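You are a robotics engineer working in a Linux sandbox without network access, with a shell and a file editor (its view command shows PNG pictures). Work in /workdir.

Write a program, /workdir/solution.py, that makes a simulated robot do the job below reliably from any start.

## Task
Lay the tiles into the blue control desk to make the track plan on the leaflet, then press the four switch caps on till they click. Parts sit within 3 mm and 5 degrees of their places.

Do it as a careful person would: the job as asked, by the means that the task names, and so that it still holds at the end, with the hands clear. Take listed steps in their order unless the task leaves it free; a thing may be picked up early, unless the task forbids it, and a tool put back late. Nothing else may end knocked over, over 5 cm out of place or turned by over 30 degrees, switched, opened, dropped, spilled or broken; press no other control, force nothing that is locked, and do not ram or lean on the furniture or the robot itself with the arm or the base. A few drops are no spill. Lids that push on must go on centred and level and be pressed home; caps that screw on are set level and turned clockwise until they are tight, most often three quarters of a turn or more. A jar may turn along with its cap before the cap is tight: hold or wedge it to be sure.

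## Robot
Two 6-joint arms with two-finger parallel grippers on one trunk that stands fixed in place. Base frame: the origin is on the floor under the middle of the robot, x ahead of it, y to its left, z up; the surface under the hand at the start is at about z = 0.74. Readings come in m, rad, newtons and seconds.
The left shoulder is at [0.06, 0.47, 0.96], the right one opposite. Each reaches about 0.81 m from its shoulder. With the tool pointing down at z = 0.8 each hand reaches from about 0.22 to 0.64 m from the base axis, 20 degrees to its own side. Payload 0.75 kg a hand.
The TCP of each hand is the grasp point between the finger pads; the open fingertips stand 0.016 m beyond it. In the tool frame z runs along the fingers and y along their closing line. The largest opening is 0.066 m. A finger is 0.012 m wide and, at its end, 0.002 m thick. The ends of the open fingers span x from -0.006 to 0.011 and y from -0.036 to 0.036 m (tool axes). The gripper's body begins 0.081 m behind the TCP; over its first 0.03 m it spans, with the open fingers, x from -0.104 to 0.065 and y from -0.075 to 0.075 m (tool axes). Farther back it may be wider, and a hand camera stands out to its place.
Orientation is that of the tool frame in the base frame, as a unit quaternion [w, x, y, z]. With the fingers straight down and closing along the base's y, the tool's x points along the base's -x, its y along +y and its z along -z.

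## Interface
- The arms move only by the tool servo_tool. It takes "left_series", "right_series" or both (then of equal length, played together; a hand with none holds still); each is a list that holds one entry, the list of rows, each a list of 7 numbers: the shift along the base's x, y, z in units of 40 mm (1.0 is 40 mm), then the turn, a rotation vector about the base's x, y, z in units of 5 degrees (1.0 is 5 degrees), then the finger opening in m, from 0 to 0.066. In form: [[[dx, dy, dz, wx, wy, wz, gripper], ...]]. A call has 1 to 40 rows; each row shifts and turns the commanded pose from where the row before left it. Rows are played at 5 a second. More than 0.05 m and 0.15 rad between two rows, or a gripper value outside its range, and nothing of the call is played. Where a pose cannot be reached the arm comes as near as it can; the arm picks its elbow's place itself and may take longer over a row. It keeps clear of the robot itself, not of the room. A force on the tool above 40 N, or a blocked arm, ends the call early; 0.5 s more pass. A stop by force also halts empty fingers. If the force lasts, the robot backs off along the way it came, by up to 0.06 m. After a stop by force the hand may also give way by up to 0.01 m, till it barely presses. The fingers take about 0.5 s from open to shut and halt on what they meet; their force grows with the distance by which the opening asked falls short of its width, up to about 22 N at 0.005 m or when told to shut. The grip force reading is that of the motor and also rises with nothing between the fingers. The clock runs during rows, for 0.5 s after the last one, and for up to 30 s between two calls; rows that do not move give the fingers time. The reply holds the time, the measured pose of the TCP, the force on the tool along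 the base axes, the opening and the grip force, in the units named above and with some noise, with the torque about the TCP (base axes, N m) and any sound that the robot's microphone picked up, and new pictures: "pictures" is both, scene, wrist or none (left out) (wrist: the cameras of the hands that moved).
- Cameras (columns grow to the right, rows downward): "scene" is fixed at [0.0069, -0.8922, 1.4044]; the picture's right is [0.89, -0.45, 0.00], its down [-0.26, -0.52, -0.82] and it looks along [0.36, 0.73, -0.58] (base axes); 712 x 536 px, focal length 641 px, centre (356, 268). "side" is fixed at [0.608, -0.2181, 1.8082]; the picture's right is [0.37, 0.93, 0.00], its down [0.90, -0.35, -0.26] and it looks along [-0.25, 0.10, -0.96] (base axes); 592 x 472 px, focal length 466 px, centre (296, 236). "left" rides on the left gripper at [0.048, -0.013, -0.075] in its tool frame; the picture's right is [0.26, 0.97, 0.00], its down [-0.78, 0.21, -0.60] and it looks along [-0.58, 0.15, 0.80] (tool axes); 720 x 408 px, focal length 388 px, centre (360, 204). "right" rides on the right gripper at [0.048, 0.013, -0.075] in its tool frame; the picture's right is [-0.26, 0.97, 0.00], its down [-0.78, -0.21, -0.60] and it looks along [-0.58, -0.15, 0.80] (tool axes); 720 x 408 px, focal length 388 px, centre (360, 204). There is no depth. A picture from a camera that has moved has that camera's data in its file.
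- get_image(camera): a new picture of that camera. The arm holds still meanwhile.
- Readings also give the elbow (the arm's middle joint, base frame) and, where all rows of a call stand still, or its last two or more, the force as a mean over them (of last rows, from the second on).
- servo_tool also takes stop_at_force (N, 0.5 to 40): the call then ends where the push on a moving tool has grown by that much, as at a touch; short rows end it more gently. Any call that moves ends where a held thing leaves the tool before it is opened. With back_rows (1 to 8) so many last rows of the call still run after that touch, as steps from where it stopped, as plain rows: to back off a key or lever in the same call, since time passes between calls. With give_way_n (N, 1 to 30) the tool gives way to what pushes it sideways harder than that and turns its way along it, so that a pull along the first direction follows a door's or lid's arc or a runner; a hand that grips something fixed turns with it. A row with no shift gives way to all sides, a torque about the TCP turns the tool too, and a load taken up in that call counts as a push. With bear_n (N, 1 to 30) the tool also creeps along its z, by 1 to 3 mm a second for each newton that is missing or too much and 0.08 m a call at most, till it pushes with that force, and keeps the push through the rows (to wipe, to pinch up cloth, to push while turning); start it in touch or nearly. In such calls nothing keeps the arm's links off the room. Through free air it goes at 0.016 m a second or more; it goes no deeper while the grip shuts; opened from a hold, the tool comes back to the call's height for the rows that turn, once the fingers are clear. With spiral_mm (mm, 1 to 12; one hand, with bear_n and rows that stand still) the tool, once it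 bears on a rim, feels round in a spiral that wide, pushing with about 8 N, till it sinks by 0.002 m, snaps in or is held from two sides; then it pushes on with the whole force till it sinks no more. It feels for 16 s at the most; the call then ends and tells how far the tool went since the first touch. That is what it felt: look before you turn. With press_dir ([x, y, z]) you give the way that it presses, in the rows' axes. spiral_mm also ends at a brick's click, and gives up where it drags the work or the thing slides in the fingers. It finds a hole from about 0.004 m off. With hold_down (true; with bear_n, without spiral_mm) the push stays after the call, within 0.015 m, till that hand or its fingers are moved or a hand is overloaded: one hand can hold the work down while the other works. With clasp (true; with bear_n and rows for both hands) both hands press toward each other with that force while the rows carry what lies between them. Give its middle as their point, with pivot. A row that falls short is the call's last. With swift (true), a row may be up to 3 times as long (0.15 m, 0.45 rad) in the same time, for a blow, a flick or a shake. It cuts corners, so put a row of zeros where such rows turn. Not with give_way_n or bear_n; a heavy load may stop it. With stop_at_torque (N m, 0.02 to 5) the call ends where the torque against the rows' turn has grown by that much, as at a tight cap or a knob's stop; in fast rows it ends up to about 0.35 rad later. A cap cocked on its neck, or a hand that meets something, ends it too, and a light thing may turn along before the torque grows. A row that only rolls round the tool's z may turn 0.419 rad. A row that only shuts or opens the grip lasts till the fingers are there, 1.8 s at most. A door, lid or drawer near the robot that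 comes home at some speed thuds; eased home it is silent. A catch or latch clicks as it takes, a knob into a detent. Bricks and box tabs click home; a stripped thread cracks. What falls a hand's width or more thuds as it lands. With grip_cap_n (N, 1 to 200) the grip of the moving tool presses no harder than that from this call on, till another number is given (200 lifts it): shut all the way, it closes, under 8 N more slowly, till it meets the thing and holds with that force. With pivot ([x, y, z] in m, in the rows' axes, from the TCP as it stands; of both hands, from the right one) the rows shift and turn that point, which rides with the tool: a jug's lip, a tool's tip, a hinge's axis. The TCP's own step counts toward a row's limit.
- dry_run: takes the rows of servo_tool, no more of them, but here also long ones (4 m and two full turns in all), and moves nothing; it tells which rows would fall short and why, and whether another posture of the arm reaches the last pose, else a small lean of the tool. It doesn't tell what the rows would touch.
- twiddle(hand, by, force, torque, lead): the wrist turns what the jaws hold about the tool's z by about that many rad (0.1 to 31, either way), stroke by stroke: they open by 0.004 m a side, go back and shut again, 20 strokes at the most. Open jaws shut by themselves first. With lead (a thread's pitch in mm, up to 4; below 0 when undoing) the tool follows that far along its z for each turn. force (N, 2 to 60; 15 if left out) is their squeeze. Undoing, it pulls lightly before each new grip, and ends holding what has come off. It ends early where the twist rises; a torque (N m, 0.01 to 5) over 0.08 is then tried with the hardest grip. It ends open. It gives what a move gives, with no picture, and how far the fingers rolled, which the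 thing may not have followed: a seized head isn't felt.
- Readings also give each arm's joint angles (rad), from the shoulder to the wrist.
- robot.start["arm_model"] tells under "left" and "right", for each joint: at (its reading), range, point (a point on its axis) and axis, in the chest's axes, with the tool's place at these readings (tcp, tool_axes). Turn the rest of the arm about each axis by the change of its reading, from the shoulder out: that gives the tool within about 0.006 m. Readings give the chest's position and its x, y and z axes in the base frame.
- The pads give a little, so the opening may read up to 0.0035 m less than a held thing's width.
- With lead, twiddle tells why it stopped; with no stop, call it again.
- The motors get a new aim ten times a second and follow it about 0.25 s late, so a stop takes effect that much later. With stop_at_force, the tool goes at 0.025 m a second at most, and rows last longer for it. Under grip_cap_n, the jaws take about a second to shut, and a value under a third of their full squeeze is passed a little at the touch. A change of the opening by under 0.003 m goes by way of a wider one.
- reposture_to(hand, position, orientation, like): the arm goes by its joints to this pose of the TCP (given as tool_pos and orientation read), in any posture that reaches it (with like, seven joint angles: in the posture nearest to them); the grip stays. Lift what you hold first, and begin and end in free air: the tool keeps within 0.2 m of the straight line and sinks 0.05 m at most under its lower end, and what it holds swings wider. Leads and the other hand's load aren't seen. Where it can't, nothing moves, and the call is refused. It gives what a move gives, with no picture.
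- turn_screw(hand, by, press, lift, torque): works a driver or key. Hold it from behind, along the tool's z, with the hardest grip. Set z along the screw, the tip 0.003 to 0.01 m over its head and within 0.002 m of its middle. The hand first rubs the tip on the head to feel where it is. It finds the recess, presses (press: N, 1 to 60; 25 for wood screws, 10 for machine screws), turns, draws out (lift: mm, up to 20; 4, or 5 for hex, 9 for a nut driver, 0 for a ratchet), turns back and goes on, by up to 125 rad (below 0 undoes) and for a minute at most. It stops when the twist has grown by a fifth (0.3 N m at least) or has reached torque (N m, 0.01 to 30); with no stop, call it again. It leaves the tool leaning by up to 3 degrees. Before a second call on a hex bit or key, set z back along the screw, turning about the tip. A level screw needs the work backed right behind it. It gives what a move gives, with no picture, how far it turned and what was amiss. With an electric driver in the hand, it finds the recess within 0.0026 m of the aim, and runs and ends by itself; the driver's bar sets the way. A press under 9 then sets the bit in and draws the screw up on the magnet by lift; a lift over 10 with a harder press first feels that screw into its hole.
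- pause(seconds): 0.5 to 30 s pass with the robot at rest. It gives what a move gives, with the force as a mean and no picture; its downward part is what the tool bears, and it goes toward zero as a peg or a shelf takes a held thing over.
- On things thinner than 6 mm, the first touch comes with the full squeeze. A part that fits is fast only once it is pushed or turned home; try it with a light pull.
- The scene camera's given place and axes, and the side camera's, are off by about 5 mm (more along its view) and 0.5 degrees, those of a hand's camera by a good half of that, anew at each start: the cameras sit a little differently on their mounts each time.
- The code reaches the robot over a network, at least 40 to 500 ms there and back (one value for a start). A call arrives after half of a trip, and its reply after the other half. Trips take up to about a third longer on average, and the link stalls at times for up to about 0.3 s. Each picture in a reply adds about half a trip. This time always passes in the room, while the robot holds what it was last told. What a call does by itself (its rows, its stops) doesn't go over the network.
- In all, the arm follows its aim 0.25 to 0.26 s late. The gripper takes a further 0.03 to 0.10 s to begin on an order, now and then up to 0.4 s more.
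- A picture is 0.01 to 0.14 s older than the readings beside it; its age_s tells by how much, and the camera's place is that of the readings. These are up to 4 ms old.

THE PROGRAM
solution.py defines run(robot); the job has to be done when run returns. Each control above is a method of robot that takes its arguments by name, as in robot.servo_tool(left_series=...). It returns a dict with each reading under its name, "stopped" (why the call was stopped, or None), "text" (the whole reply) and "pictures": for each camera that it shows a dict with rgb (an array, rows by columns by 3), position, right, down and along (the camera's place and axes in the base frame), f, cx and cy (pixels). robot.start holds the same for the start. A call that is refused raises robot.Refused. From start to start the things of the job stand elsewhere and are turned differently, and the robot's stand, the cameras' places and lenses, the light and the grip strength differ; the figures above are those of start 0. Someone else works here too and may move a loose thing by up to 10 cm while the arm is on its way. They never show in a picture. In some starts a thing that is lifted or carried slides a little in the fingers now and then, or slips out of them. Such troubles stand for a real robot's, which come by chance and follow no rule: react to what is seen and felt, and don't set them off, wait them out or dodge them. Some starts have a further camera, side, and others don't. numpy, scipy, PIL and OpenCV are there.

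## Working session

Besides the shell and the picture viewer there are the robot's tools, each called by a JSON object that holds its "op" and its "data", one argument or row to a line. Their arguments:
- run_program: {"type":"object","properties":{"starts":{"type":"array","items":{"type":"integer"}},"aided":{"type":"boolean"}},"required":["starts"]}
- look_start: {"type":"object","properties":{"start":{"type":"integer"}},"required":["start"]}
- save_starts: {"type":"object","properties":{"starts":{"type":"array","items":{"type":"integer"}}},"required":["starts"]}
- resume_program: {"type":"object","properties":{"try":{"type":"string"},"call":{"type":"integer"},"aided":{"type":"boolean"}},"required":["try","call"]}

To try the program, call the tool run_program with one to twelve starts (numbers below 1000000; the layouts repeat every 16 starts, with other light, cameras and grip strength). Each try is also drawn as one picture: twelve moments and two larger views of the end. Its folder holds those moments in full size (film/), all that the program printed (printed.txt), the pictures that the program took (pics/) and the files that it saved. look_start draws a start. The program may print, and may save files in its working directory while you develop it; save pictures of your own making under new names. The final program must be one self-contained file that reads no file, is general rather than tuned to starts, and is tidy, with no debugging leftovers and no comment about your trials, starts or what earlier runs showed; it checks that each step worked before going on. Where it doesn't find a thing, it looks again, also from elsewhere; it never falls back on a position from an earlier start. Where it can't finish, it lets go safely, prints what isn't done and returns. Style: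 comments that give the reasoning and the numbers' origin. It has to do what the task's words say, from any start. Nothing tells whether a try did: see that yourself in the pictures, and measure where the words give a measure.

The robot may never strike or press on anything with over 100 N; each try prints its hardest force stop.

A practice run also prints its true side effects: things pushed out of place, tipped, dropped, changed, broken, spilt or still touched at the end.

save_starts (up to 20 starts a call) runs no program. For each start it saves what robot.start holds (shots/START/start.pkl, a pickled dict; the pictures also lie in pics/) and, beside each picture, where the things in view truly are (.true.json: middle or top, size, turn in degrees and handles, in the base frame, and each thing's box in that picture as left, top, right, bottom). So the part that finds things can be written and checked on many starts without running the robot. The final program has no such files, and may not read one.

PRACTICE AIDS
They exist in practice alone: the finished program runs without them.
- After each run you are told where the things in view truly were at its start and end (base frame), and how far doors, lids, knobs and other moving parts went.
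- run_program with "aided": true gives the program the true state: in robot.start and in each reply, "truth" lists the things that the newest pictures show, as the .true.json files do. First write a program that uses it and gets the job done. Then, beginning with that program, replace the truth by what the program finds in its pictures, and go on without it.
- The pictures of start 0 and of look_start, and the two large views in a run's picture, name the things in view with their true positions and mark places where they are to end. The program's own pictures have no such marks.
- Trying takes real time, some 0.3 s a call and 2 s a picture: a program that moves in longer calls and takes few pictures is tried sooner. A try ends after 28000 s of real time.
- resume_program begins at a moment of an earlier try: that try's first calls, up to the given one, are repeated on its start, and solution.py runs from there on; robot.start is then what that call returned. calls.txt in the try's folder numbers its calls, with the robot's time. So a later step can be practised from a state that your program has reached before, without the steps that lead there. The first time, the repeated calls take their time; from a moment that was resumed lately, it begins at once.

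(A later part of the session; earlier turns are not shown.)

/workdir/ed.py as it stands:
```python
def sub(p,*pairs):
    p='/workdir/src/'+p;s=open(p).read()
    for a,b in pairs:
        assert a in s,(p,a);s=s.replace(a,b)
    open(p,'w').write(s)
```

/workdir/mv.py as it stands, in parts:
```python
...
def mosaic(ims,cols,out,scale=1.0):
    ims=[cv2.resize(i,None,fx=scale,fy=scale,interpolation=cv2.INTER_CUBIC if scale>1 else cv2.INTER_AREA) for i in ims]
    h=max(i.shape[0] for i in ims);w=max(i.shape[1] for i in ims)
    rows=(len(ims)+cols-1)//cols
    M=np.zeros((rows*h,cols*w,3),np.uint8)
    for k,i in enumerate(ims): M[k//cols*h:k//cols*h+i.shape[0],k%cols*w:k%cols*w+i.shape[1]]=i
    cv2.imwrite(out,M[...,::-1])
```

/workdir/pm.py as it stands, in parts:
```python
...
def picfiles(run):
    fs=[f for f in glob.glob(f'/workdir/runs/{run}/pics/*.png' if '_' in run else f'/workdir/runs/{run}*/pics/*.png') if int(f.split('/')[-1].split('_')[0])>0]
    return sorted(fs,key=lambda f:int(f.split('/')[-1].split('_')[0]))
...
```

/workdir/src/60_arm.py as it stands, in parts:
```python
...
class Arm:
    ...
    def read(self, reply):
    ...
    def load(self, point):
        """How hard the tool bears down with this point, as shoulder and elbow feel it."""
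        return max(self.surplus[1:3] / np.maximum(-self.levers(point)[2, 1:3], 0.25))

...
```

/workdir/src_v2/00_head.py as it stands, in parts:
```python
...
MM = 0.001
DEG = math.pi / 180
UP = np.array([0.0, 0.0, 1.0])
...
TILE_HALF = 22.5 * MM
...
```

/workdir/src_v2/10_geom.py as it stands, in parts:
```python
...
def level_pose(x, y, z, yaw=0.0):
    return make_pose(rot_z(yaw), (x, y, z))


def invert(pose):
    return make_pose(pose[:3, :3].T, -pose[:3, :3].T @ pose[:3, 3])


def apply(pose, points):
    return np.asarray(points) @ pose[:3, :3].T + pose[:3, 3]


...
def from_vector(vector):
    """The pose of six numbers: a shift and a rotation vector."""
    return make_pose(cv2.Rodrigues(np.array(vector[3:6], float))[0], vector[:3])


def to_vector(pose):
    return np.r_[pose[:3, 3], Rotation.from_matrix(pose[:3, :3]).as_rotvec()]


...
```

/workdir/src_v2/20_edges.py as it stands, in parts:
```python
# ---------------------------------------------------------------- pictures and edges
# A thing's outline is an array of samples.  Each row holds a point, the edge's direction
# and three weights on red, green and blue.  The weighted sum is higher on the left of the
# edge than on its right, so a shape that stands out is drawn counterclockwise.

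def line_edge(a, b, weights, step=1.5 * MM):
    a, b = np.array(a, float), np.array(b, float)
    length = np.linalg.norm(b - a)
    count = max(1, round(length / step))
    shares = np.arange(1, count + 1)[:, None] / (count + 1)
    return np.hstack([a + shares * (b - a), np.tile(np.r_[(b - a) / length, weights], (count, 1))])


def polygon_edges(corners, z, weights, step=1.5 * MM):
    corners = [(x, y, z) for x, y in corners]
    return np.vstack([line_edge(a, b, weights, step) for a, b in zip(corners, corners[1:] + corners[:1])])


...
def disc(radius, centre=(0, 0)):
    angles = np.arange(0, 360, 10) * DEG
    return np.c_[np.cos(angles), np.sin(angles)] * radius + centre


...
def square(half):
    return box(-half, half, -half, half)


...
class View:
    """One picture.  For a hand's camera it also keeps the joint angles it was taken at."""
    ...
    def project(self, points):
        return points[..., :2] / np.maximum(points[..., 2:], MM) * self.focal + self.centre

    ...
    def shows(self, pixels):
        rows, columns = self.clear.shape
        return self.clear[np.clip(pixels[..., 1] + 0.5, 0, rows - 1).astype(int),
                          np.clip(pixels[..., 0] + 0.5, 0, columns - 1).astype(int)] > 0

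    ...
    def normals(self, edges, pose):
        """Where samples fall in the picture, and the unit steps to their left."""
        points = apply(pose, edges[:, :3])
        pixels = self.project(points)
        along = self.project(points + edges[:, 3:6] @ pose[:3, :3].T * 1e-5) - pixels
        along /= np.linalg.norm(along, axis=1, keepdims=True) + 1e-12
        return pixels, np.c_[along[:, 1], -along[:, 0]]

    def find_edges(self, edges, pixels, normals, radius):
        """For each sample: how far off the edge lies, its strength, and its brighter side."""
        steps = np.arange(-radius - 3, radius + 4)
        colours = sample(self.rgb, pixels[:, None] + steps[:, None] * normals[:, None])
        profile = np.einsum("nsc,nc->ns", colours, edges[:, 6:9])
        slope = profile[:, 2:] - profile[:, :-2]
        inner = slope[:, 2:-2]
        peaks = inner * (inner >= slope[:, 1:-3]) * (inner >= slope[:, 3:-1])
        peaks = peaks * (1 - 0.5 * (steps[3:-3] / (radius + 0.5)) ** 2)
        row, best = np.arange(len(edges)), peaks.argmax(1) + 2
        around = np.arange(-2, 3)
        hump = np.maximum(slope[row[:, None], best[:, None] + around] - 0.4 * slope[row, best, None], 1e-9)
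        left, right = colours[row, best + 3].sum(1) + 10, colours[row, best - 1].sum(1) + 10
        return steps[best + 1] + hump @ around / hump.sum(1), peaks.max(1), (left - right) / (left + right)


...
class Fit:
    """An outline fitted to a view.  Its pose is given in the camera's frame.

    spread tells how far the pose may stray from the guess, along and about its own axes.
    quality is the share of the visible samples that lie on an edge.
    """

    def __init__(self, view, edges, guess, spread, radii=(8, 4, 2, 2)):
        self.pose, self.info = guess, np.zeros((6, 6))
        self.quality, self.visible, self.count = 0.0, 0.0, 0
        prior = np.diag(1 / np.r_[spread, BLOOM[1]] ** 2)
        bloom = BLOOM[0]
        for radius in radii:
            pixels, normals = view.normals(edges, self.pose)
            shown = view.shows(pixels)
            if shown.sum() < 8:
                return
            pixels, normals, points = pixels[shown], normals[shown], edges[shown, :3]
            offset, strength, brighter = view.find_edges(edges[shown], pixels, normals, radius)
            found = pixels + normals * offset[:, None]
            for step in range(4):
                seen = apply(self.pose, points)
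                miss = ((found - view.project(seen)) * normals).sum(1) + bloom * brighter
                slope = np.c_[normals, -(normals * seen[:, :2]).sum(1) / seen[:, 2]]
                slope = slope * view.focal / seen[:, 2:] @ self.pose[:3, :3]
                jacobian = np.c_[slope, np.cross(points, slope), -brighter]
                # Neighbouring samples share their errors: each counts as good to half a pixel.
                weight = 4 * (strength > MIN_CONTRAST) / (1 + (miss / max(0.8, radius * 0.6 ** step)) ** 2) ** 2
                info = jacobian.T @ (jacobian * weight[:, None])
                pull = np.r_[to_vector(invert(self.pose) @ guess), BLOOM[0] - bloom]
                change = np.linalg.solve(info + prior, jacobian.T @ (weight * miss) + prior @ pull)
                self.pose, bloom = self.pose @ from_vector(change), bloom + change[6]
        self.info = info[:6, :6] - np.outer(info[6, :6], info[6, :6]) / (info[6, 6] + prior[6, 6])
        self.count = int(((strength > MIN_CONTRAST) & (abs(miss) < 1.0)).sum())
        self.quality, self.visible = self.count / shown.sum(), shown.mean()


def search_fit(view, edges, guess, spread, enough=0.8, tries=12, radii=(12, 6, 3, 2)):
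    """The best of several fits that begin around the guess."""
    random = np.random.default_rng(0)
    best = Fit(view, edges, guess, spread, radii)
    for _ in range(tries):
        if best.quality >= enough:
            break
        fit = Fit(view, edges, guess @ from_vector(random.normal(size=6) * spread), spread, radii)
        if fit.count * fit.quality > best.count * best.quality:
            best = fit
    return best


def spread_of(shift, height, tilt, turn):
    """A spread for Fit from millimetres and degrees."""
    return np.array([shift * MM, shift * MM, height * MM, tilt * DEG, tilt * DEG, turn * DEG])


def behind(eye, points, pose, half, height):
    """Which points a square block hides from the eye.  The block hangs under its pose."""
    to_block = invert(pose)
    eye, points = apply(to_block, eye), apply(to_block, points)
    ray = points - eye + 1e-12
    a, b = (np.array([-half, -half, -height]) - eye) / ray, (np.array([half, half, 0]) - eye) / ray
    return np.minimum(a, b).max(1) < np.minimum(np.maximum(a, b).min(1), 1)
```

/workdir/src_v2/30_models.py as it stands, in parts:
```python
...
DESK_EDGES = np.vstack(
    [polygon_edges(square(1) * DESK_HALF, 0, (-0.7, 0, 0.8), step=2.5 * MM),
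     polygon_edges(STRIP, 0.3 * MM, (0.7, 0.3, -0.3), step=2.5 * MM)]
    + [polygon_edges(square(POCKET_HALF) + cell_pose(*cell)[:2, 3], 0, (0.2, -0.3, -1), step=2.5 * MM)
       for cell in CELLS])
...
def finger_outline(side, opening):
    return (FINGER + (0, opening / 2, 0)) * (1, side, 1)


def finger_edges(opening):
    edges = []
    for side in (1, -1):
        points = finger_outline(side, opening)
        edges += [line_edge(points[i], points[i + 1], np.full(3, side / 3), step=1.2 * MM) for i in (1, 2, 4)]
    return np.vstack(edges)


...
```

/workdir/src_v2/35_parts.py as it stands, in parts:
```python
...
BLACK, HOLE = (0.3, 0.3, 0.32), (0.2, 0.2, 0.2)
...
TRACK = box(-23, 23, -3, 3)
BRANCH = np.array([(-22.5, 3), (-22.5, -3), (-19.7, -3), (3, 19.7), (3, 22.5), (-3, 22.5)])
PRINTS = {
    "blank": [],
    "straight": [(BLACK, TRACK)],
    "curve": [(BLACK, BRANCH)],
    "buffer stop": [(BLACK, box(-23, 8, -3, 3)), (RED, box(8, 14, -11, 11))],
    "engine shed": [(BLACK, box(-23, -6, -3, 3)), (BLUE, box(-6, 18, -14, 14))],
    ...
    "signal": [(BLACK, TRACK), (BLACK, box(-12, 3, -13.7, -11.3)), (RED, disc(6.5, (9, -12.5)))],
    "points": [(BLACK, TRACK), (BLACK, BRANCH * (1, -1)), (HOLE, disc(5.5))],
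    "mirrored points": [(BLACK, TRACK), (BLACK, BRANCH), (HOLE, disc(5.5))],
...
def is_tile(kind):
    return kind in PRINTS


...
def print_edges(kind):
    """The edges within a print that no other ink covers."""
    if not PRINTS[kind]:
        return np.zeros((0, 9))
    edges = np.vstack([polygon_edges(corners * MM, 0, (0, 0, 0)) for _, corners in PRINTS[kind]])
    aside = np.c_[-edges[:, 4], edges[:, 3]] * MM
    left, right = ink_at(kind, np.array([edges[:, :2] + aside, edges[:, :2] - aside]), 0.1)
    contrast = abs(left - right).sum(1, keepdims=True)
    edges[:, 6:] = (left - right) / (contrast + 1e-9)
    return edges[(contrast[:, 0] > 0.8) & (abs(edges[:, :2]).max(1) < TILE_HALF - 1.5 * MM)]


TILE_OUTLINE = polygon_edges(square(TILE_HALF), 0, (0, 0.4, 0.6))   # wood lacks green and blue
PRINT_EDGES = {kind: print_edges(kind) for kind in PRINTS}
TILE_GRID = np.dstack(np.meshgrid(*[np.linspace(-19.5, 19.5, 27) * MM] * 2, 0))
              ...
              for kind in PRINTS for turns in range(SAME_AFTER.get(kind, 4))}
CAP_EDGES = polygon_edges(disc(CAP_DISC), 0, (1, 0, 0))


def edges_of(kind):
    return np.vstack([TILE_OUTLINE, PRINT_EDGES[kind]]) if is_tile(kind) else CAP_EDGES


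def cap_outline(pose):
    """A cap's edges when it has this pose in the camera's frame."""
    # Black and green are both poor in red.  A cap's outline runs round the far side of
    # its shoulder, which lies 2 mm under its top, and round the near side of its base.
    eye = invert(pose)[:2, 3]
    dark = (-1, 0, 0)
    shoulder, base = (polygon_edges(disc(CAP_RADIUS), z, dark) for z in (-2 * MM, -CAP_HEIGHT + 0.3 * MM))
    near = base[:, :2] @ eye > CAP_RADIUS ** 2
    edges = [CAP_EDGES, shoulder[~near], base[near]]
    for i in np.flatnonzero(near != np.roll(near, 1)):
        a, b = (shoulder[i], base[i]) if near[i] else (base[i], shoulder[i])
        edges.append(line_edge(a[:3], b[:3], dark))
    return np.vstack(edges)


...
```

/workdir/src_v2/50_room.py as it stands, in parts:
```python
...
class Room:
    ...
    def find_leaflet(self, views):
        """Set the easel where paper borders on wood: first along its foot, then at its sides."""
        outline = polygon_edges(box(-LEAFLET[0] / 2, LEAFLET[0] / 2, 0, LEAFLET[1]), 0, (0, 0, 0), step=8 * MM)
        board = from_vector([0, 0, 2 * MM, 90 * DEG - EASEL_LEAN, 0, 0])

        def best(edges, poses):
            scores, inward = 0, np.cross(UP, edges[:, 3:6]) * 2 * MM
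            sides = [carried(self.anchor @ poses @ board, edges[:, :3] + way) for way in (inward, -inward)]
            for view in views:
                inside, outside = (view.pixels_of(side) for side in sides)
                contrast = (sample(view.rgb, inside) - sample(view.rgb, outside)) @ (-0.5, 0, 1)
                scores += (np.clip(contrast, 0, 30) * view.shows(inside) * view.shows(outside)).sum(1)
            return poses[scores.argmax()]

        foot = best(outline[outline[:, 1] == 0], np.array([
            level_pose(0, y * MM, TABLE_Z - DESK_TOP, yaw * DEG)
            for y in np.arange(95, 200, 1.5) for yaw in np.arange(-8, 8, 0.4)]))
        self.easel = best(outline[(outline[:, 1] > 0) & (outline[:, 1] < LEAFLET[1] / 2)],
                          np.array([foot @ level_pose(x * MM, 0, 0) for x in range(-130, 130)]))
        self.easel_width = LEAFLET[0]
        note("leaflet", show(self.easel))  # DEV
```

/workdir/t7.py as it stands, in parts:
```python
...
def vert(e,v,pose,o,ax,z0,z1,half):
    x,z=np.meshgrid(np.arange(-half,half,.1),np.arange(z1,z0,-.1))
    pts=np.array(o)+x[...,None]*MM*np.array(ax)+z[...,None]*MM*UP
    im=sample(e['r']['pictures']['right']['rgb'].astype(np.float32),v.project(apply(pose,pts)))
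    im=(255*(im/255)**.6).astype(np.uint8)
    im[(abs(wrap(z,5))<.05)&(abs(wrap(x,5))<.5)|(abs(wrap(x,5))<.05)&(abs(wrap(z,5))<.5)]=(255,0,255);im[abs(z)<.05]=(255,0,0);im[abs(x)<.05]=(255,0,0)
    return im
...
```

View /workdir/v/m.png

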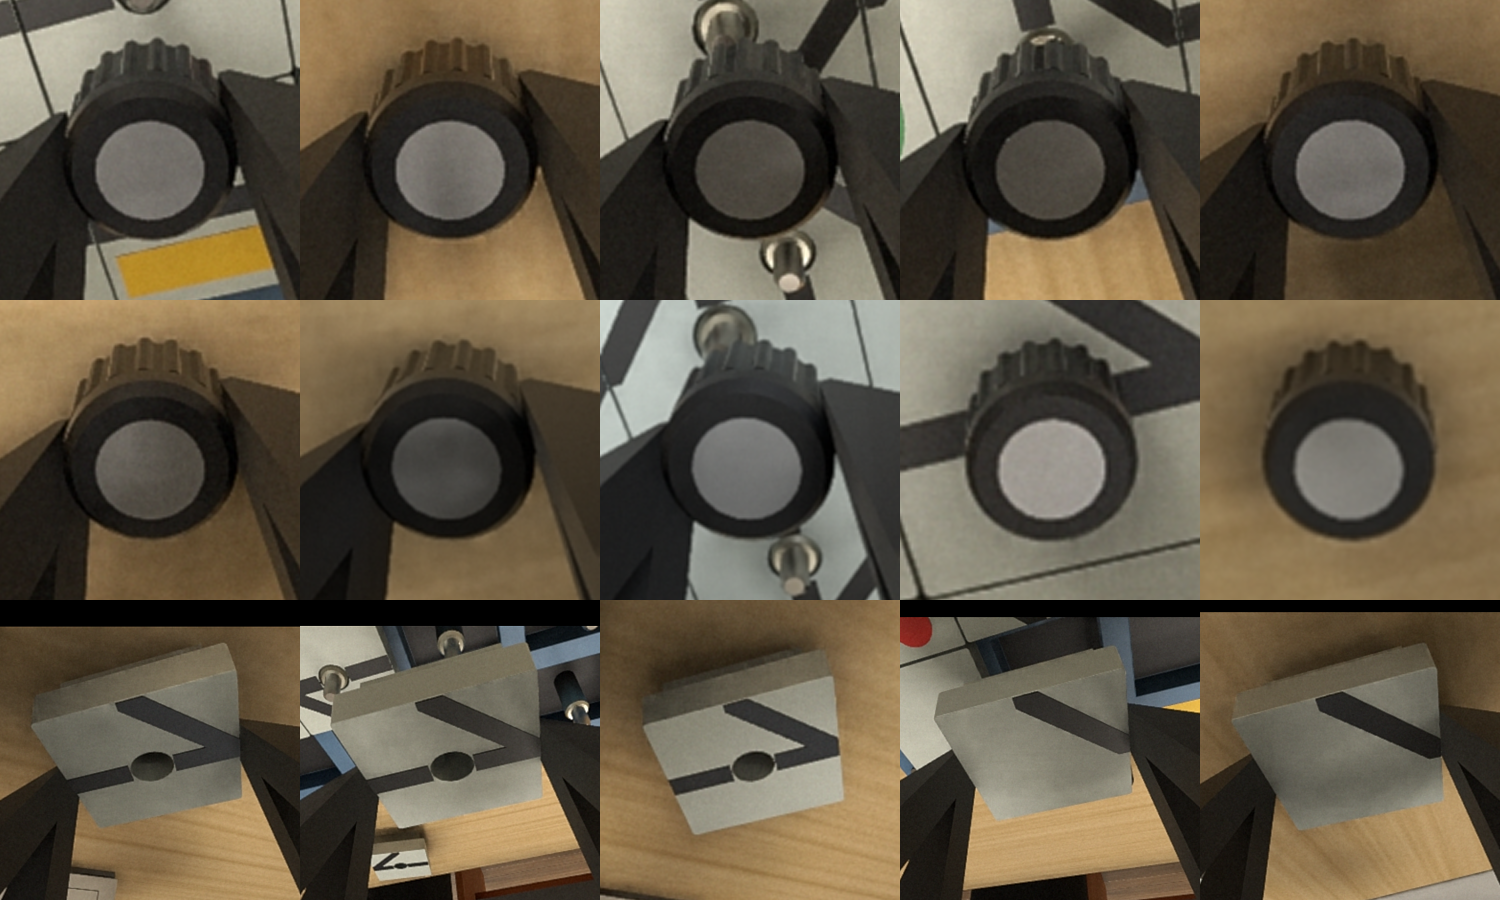

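```bash
cd /workdir && python3 - <<'E'
from ed import sub
sub('20_edges.py',
('''# A thing's outline is an array of samples.  Each row holds a point, the edge's direction
# and three weights on red, green and blue.  The weighted sum is higher on the left of the
# edge than on its right, so a shape that stands out is drawn counterclockwise.
''','''# A thing's outline is an array of samples.  Each row holds a point, the edge's direction
# and four weights.  Three are on red, green and blue: the weighted sum is higher on the left
# of the edge than on its right, so a shape that stands out is drawn counterclockwise.  The
# fourth tells how much any other change of colour counts, for edges before unknown ground.
'''),
('''        profile = np.einsum("nsc,nc->ns", colours, edges[:, 6:9])
        slope = profile[:, 2:] - profile[:, :-2]
''','''        change = colours[:, 2:] - colours[:, :-2]
        slope = np.maximum(np.einsum("nsc,nc->ns", change, edges[:, 6:9]), abs(change).max(2) * edges[:, 9:])
'''),
('''    quality is the share of the visible samples that lie on an edge.
''','''    quality is the share of the visible samples that lie on an edge, and merit ranks rival fits.
'''),
('''        self.quality, self.visible, self.count = 0.0, 0.0, 0
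''','''        self.quality, self.visible, self.count, self.merit = 0.0, 0.0, 0, -math.inf
'''),
('''        self.quality, self.visible = self.count / shown.sum(), shown.mean()
''','''        self.quality, self.visible = self.count / shown.sum(), shown.mean()
        self.merit = self.count * self.quality / (1 + pull @ prior @ pull / 300)
'''),
('''def search_fit(view, edges, guess, spread, enough=0.8, tries=12, radii=(12, 6, 3, 2)):
    """The best of several fits that begin around the guess."""
    random = np.random.default_rng(0)
    best = Fit(view, edges, guess, spread, radii)
    for _ in range(tries):
        if best.quality >= enough:
            break
        fit = Fit(view, edges, guess @ from_vector(random.normal(size=6) * spread), spread, radii)
        if fit.count * fit.quality > best.count * best.quality:
            best = fit
    return best
''','''def search_fit(view, edges, guess, spread, enough=0.8, tries=12, radii=(12, 6, 3, 2)):
    """The best of several fits that begin at the guess or around it, and look near or far."""
    random = np.random.default_rng(0)
    best = Fit(view, edges, guess, spread, radii)
    for turn in range(tries):
        if best.quality >= enough:
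            break
        start = guess @ from_vector(random.normal(size=6) * spread * min(turn, 1))
        fit = Fit(view, edges, guess, spread, radii if turn % 2 else (4, 3, 2, 2), start)
        best = max(best, fit, key=lambda fit: fit.merit)
    return best
'''),
('''radii=(8, 4, 2, 2)):
        self.pose, self.info = guess, np.zeros((6, 6))''','''radii, start=None):
        self.pose, self.info = guess if start is None else start, np.zeros((6, 6))'''),
)
sub('30_models.py',('(-0.7, 0, 0.8)','(-0.7, 0, 0.8, 0)'),('(0.7, 0.3, -0.3)','(0.7, 0.3, -0.3, 0)'),('(0.2, -0.3, -1)','(0.2, -0.3, -1, 0)'),
('''        points = finger_outline(side, opening)
        edges += [line_edge(points[i], points[i + 1], np.full(3, side / 3), step''','''        points, weights = finger_outline(side, opening), np.array([1, 1, 1, 0]) * side / 3
        edges += [line_edge(points[i], points[i + 1], weights, step'''))
sub('50_room.py',('0, (0, 0, 0), step=8','0, np.zeros(4), step=8'))
sub('35_parts.py',('np.zeros((0, 9))','np.zeros((0, 10))'),('corners * MM, 0, (0, 0, 0))','corners * MM, 0, np.zeros(4))'),('edges[:, 6:] = (left','edges[:, 6:9] = (left'),
('''TILE_OUTLINE = polygon_edges(square(TILE_HALF), 0, (0, 0.4, 0.6))   # wood lacks green and blue
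''','''TILE_OUTLINE = polygon_edges(square(TILE_HALF), 0, (0, 0.4, 0.6, 0.6))      # wood lacks green and blue
'''),
('(1, 0, 0))','(1, 0, 0, 0))'),('dark = (-1, 0, 0)','dark = (-1, 0, 0, 0)'),
('''def edges_of(kind):
    return np.vstack([TILE_OUTLINE, PRINT_EDGES[kind]]) if is_tile(kind) else CAP_EDGES
''','''def block_edges(half, top, bottom):
    """The upright edges of a square block, which are rounded, and its lower ones."""
    weights = (0, 0, 0, 0.8)
    return np.vstack([line_edge((x, y, top), (x, y, bottom), weights) for x, y in square(half - 0.4 * MM)]
                     + [polygon_edges(square(half), bottom, weights, step=2.5 * MM)])


TILE_BLOCKS = np.array([(22.5, 0, -10), (18, -10, -20)]) * MM       # head and foot: half width, top and bottom
TILE_EDGES = np.vstack([TILE_OUTLINE] + [block_edges(*block) for block in TILE_BLOCKS])


def tile_outline(kind, eye):
    """The edges of a tile that show to an eye at this place in the tile's frame."""
    edges = np.vstack([TILE_EDGES, PRINT_EDGES[kind]])
    for half, top, bottom in TILE_BLOCKS - np.array([1, 1, -1]) * 0.05 * MM:
        rounded = abs(edges[:, 5:6]) * np.sign(edges[:, :3]) * (0.4 * MM, 0.4 * MM, 0)
        edges = edges[~behind(eye, edges[:, :3] + rounded, level_pose(0, 0, top), half, top - bottom)]
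    return edges
'''))
E
cat > t29.py <<'E'
from dev import *
from pm import picfiles
exec(''.join(open(f).read() for f in sorted(glob.glob('src/*.py'))[:5]))
def cases(ss):
    for s in ss:
        fs=None
        for m in pickle.load(open(f'v/meas{s}.pkl','rb')):
            fs=fs or picfiles(m['run']+'/')
            m['file']=fs[m['p']-1]; yield m
def mkview(m):
    v=View(dict(rgb=cv2.imread(m['file'])[...,::-1],f=m['f'],cx=m['c'][0]+.5,cy=m['c'][1]+.5,right=(1,0,0),down=(0,1,0),along=(0,0,1),position=(0,0,0)))
    v.camera=m['camera']; v.clear=np.unpackbits(m['clear']).reshape(408,720); return v
if __name__=='__main__':
    np.set_printoptions(precision=1)
    held=None;prev=None;Q=[];D=[]
    for m in cases((0,1,4,5,9,10,12)):
        inhand=m['who']=='pick' and m['spread'][0]<.002
        if inhand or (m['who']=='carry' and prev=='pick'):
            if is_tile(m['kind']):
                v=mkview(m)
                guess=invert(v.camera)@(m['guess'] if inhand else m['tool']@held)
                e=tile_outline(m['kind'],invert(guess)[:3,3])
                f=search_fit(v,e,guess,m['spread'] if inhand else spread_of(0.7,4,1.5,1),enough=0.93,tries=24)
                held=invert(m['tool'])@v.camera@f.pose
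                d=to_vector(invert(guess)@f.pose)/spread_of(1,1,1,1); Q.append((inhand,f.quality)); D.append(d)
                if np.linalg.norm(d[:3])>1.3 or np.linalg.norm(d[3:])>2 or f.quality<0.7: print(m['run'],m['p'],m['who'],m['kind'],'%.2f'%f.quality,d)
        prev=m['who']
    Q=np.array(Q);D=np.array(D)
    np.set_printoptions(precision=2)
    for k in (1,0): print(np.percentile(Q[Q[:,0]==k,1],[0,10,50,90]),np.median(D[Q[:,0]==k],0),1.48*np.median(abs(D[Q[:,0]==k]),0))
E
time python3 t29.py
```

```text
012_start0 37 pick curve 0.92 [-0.1  1.7 -3.6 -0.7 -0.4 -0.9]
012_start0 42 pick engine shed 0.99 [ 1.5 -0.1 -0.8  0.  -0.3 -0.2]
012_start0 56 carry points 0.69 [-0.   0.1  0.1  0.2  0.6 -0.2]
012_start0 76 pick curve 0.70 [ 1.6  0.1  2.8  0.2  0.1 -0.3]
012_start1 28 pick platform 1.00 [ 1.5 -0.2  0.9  1.  -0.1 -0.1]
012_start1 53 pick points 0.90 [ 0.7  0.2 -1.1 -0.4 -0.2  0.3]
012_start1 80 pick turntable 0.97 [-1.6 -0.1  0.3  0.1 -0.   0. ]
012_start4 24 carry buffer stop 0.97 [ 0.   0.  -2.5 -0.3 -1.1 -0.2]
012_start4 30 carry platform 0.97 [ 0.   0.3 -3.9 -2.   0.1 -0.1]
012_start4 35 carry curve 0.92 [ 0.   0.  -2.7  0.   0.6  0.4]
012_start4 42 pick engine shed 0.93 [ 0.  -0.8 -1.3  0.8 -0.8 -0.1]
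012_start4 51 pick points 0.84 [1.2 0.1 1.7 0.2 0.2 0.1]
012_start4 52 carry points 0.78 [ 0.3  0.1 -3.1 -0.7  1.6  0.1]
012_start4 55 pick points 0.86 [ 1.3  0.1  0.3 -0.6  0.8  0.2]
012_start4 60 carry mirrored points 0.83 [-0.1 -0.3 -3.3 -0.5  0.5 -0.6]
012_start4 68 carry curve 0.88 [ 0.  -0.1 -4.3  0.5  0.1  0.5]
012_start5 37 carry platform 0.91 [-0.  -0.  -3.1 -0.   0.7 -0.2]
012_start5 57 carry points 0.84 [ 0.2 -0.  -2.2 -0.1 -0.  -0.2]
012_start5 73 pick mirrored points 0.85 [-0.7 -0.1  2.3  0.2  0.3  0.1]
012_start5 78 carry blank 0.79 [ 1.2  0.  -5.   0.3  1.1 -0.1]
012_start9 34 pick engine shed 0.99 [-1.1 -0.4 -0.9 -0.5  1.  -0.7]
012_start9 56 pick points 0.84 [-0.   1.1 -0.7 -0.2  0.3  0.6]
012_start10 44 pick engine shed 1.00 [ 0.1  1.2  2.6  0.8 -0.6 -0.1]
012_start10 45 carry engine shed 1.00 [ 0.   0.8 -2.5  1.3  0.5  0.1]
012_start10 61 carry points 0.86 [ 0.2  0.  -5.1  0.1  1.7 -0.3]
012_start10 65 pick points 0.77 [-0.   1.   1.7  0.5 -0.1  0.1]
012_start10 74 carry mirrored points 0.85 [ 0.1  0.  -1.2  0.   2.4  0.1]
012_start10 77 pick blank 0.93 [ 1.8  0.2 -2.  -1.4  3.5 -0.5]
012_start10 87 pick straight 0.89 [ 0.1  1.8  3.3 -0.8  0.3  0.6]
012_start12 32 pick buffer stop 0.90 [-0.3 -0.3  1.3  0.8  0.5 -0.5]
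012_start12 49 pick engine shed 0.95 [ 0.1 -1.3 -0.4  0.4 -0.6  0.5]
[0.7  0.84 0.94 0.99] [ 0.04  0.    0.02 -0.09  0.09 -0.02] [0.21 0.24 0.62 0.41 0.46 0.28]
[0.69 0.79 0.91 0.97] [-0.   -0.    0.02 -0.03  0.07 -0.02] [0.04 0.04 0.15 0.27 0.27 0.07]
real	0m16.951s
user	0m16.476s
sys	0m0.311s
```

```bash
cd /workdir && cat > t30.py <<'E'
from t29 import *
def overlay(v,e,pose,w=.036,size=480):
    p=pose@[0,0,-.006,1]; u=v.project(p[:3]); r=w/p[2]*v.focal; k=2*r/size
    im=cv2.warpAffine(np.uint8(np.clip(v.rgb*1.3,0,255)),np.array([[k,0,u[0]-r],[0,k,u[1]-r]]),(size,size),flags=cv2.INTER_CUBIC|cv2.WARP_INVERSE_MAP)
    px,n=v.normals(e,pose); sh=v.shows(px); off,st,br=v.find_edges(e,px,n,2)
    for q,s,o,t,b in zip(px,sh,off,st,br):
        if s: cv2.circle(im,tuple(int(round(x)) for x in (q-u+r)/k),2,(0,255,0) if abs(o+.6*b)<1 and t>7 else (255,0,0),-1)
    return im
if __name__=='__main__':
  ims=[]
  for m in cases((0,4,10)):
    if (m['run'][9:],m['p']) in (('0',56),('0',76),('4',51),('10',65),('10',77),('4',55)) and m['r'] is not None:
        v=mkview(m);guess=invert(v.camera)@m['guess'];e=tile_outline(m['kind'],invert(guess)[:3,3])
        f=search_fit(v,e,guess,m['spread'],enough=0.93,tries=24); ims.append(overlay(v,e,f.pose))
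  mosaic(ims[:6],3,'v/m.png')
E
python3 t30.py
```

```text
(no output)
```

View /workdir/v/m.png

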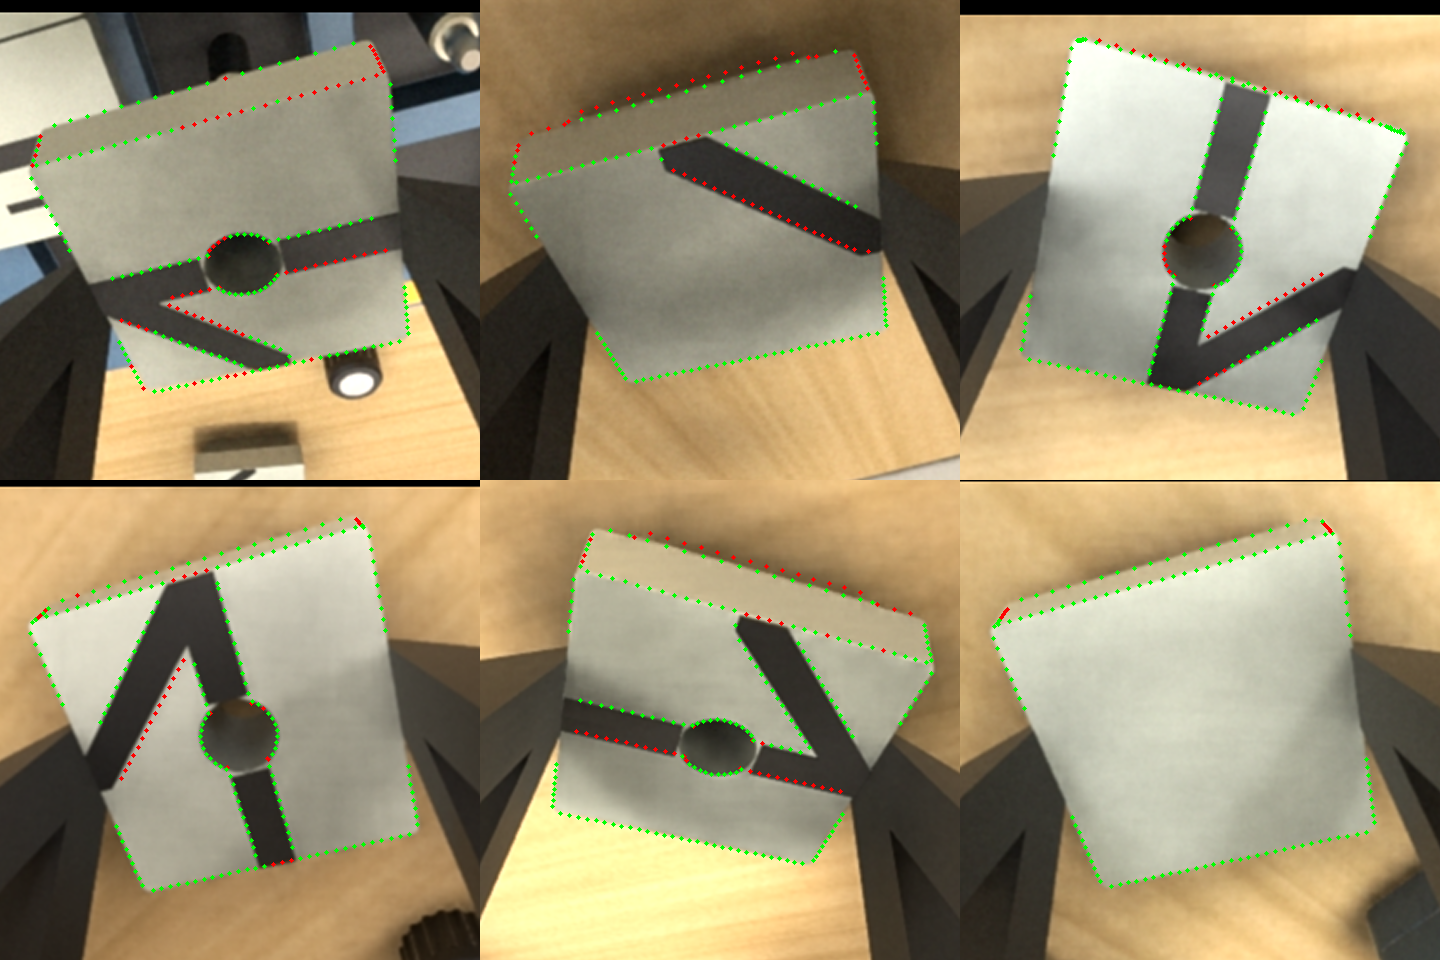

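```bash
cd /workdir && cat > t31.py <<'E'
from t29 import *
import collections
G=collections.defaultdict(list)
for m in cases((0,1,4,5,9,10,12)):
    if m['who']=='pick' and m['r'] is not None and is_tile(m['kind']):
        v=mkview(m);guess=invert(v.camera)@m['r']
        f=Fit(v,TILE_OUTLINE,guess,spread_of(2,2,1,2),(4,3,2,2))
        if f.quality<.9: continue
        eye=invert(f.pose)[:3,3]
        e=tile_outline(m['kind'],eye); px,n=v.normals(e,f.pose); off,st,br=v.find_edges(e,px,n,4)
        left=np.cross(UP,e[:,3:6]); vert=abs(e[:,5])>.5
        left[vert]=e[vert,:3]*(1,1,0)/np.linalg.norm(e[vert,:2],axis=1)[:,None]
        k=((v.project(apply(f.pose,e[:,:3]+left*MM))-px)*n).sum(1); kz=((v.project(apply(f.pose,e[:,:3]+UP*MM))-px)*n).sum(1)
        for i in np.flatnonzero(v.shows(px)&(st>10)):
            r=np.hypot(*e[i,:2])
            if vert[i]: key=('vert',round(r*1000,1))
            elif e[i,2]<-MM:
                key=('low',round(e[i,2]*1000,1))
                if abs(kz[i])<.8: continue
            elif abs(e[i,:2]).max()>.0224: key=('outline',)
            elif abs(r-5.5*MM)<.1*MM and 'oint' in m['kind']: key=('hole',)
            elif m['kind']=='turntable' and abs(abs(e[i,1])-.003)>1e-5: key=('tt',round(r*1000))
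            elif m['kind']=='signal' and abs(np.hypot(e[i,0]-.009,e[i,1]+.0125)-.0065)<1e-4: key=('sigdisc',)
            else: key=(m['kind'],round(math.atan2(left[i,1],left[i,0])/DEG),round(left[i]@e[i,:3]*1000,1))
            G[key].append((k[i],kz[i],off[i]+.6*br[i]))
for key in sorted(G,key=str):
    a=np.array(G[key])
    if len(a)<60: continue
    w=np.ones(len(a))
    for _ in range(5):
        x=np.linalg.lstsq(a[:,:2]*w[:,None],a[:,2]*w,rcond=None)[0]; r=a[:,2]-a[:,:2]@x; w=1/(1+(r/.7)**2)
    print(key,len(a),'left, up:',x,'res %.2f'%np.median(abs(r)))
E
python3 t31.py | sed 's/np.float64//g'
```

```text
('buffer stop', -90, (-11.0)) 64 left, up: [-0.04  0.51] res 0.15
('buffer stop', -90, (-3.0)) 318 left, up: [-0.07  0.53] res 0.10
('buffer stop', 0, (8.0)) 240 left, up: [-0.08  0.29] res 0.16
('buffer stop', 180, (-14.0)) 240 left, up: [-0.02  0.57] res 0.12
('buffer stop', 180, (-8.0)) 64 left, up: [0.1  0.68] res 0.13
('buffer stop', 90, (-11.0)) 64 left, up: [-0.04  0.42] res 0.12
('buffer stop', 90, (-3.0)) 317 left, up: [-0.07  0.42] res 0.13
('curve', -45, (-18.0)) 421 left, up: [0.03 0.44] res 0.10
('curve', 135, (11.8)) 564 left, up: [-0.26  0.27] res 0.12
('engine shed', -90, (-14.0)) 448 left, up: [-0.07  0.42] res 0.11
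('engine shed', -90, (-3.0)) 275 left, up: [-0.1   0.37] res 0.15
('engine shed', 0, (-6.0)) 527 left, up: [-0.06  0.33] res 0.15
('engine shed', 180, (-18.0)) 530 left, up: [-0.02  0.55] res 0.11
('engine shed', 180, (6.0)) 112 left, up: [-0.01  0.59] res 0.13
('engine shed', 90, (-14.0)) 448 left, up: [-0.06  0.49] res 0.14
('engine shed', 90, (-3.0)) 274 left, up: [-0.1   0.45] res 0.17
('hole',) 1237 left, up: [-0.2   0.05] res 0.14
('low', (-10.0)) 306 left, up: [-0.03  0.4 ] res 0.16
('low', (-20.0)) 65 left, up: [0.28 1.34] res 0.29
('mirrored points', -45, (-18.0)) 254 left, up: [-0.05  0.53] res 0.17
('mirrored points', -90, (-3.0)) 284 left, up: [-0.08  0.56] res 0.13
('mirrored points', 135, (11.8)) 240 left, up: [0.44 0.29] res 0.13
('mirrored points', 90, (-3.0)) 389 left, up: [-0.1   0.34] res 0.13
('outline',) 21192 left, up: [-0. -0.] res 0.07
('platform', -90, (-18.0)) 540 left, up: [0.03 0.57] res 0.18
('platform', -90, (-3.0)) 577 left, up: [-0.1   0.53] res 0.12
('platform', 0, (-20.0)) 140 left, up: [0.01 0.38] res 0.17
('platform', 180, (-20.0)) 140 left, up: [0.05 0.59] res 0.12
('platform', 90, (-3.0)) 575 left, up: [-0.08  0.31] res 0.11
('platform', 90, (7.0)) 540 left, up: [-0.01  0.09] res 0.16
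('points', -135, (18.0)) 561 left, up: [0.03 0.54] res 0.15
('points', -90, (-3.0)) 854 left, up: [-0.05  0.61] res 0.14
('points', 45, (-11.8)) 540 left, up: [-0.44  0.35] res 0.21
('points', 90, (-3.0)) 643 left, up: [-0.08  0.31] res 0.17
('sigdisc',) 540 left, up: [-0.04  0.38] res 0.16
('signal', -90, (-3.0)) 431 left, up: [-0.1   0.43] res 0.16
('signal', -90, (11.3)) 150 left, up: [-0.12  0.31] res 0.12
('signal', 90, (-13.7)) 150 left, up: [-0.11  0.44] res 0.14
('signal', 90, (-3.0)) 430 left, up: [-0.13  0.39] res 0.14
('straight', -90, (-3.0)) 515 left, up: [-0.07  0.29] res 0.12
('straight', 90, (-3.0)) 515 left, up: [-0.06  0.59] res 0.11
('tt', 14) 858 left, up: [0.07 0.21] res 0.11
('tt', 18) 884 left, up: [-0.05  0.43] res 0.13
('tt', 5) 416 left, up: [-0.19  0.04] res 0.13
('turntable', -90, (-3.0)) 91 left, up: [-0.04  0.59] res 0.08
('turntable', 90, (-3.0)) 91 left, up: [-0.14  0.35] res 0.11
('vert', (31.3)) 2126 left, up: [ 1.21e-01 -3.67e+09] res 0.67
```

```bash
cd /workdir && python3 - <<'E'
from ed import sub
sub('35_parts.py',
('''BRANCH = np.array([(-22.5, 3), (-22.5, -3), (-19.7, -3), (3, 19.7), (3, 22.5), (-3, 22.5)])
''','''CURVE = np.array([(-22.5, 3), (-22.5, -3), (-19.3, -3), (3, 19.3), (3, 22.5), (-3, 22.5)])
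BRANCH = np.array([(-22.5, 3), (-22.5, -3), (-20.3, -3), (3, 20.3), (3, 22.5), (-3, 22.5)])
'''),('"curve": [(BLACK, BRANCH)]','"curve": [(BLACK, CURVE)]'),('disc(5.5))','disc(5.7))'),
('''    """The edges within a print that no other ink covers."""''','''    """The edges within a print that no other ink covers.  The inks stand 0.4 mm proud."""'''),
('''    edges = np.vstack([polygon_edges(corners * MM, 0, np.zeros(4)) for _, corners in PRINTS[kind]])
''','''    edges = np.vstack([polygon_edges(corners * MM, 0.4 * MM * (ink != HOLE), np.zeros(4))
                       for ink, corners in PRINTS[kind]])
'''),
('(22.5, 0, -10), (18, -10, -20)','(22.5, 0, -9.6), (18, -9.6, -19)'),
('''    """The upright edges of a square block, which are rounded, and its lower ones."""
    weights = (0, 0, 0, 0.8)
    return np.vstack([line_edge((x, y, top), (x, y, bottom), weights) for x, y in square(half - 0.4 * MM)]
''','''    """The upright and the lower edges of a square block."""
    weights = (0, 0, 0, 0.8)
    return np.vstack([line_edge((x, y, top), (x, y, bottom), weights, step=2.5 * MM) for x, y in square(half)]
'''),
('''        rounded = abs(edges[:, 5:6]) * np.sign(edges[:, :3]) * (0.4 * MM, 0.4 * MM, 0)
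        edges = edges[~behind(eye, edges[:, :3] + rounded, level''','''        edges = edges[~behind(eye, edges[:, :3], level'''))
E
cat > t32.py <<'E'
from t29 import *
D=[]
for m in cases((0,1,4,5,9,10,12)):
    if m['who'] in('finish','inspect') and is_tile(m['kind']) and m['r'] is not None and m['guess'][2,3]>.77:
        v=mkview(m);guess=invert(v.camera)@m['guess']
        e=np.vstack([TILE_OUTLINE,PRINT_EDGES[m['kind']]])
        f=search_fit(v,e,guess,m['spread'] if m['who']=='finish' else spread_of(1,.15,.5,1),enough=.9)
        D.append(np.r_[m['who']=='finish',f.quality,to_vector(invert(guess)@f.pose)/spread_of(1,1,1,1)])
D=np.array(D)
for k in (1,0): print(np.percentile(D[D[:,0]==k,1:],[0,10,50,90,100],axis=0))
E
python3 t32.py; python3 t29.py | tail -2
```

```text
[[ 0.94 -1.67 -1.7  -0.72 -7.08 -6.92 -0.9 ]
 [ 0.97 -0.31 -0.3  -0.4  -0.54 -0.53 -0.29]
 [ 0.99 -0.04  0.02 -0.16 -0.05 -0.05  0.  ]
 [ 1.    0.31  0.28  0.28  0.3   0.25  0.23]
 [ 1.    1.28  1.69  6.4   6.3   5.03  0.67]]
[[ 0.91 -0.64 -0.49 -0.28 -0.56 -0.73 -0.57]
 [ 0.95 -0.25 -0.15 -0.18 -0.28 -0.43 -0.2 ]
 [ 0.98  0.01  0.03 -0.07  0.03 -0.   -0.03]
 [ 1.    0.24  0.18  0.04  0.5   0.4   0.14]
 [ 1.    0.45  0.45  0.22  0.82  1.04  0.35]]
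[0.79 0.89 0.94 1.  ] [ 0.04 -0.01 -0.14 -0.08  0.01 -0.02] [0.21 0.22 0.69 0.36 0.35 0.29]
[0.73 0.86 0.93 0.97] [-0.    0.    0.01  0.    0.02 -0.01] [0.04 0.03 0.08 0.18 0.22 0.06]
```

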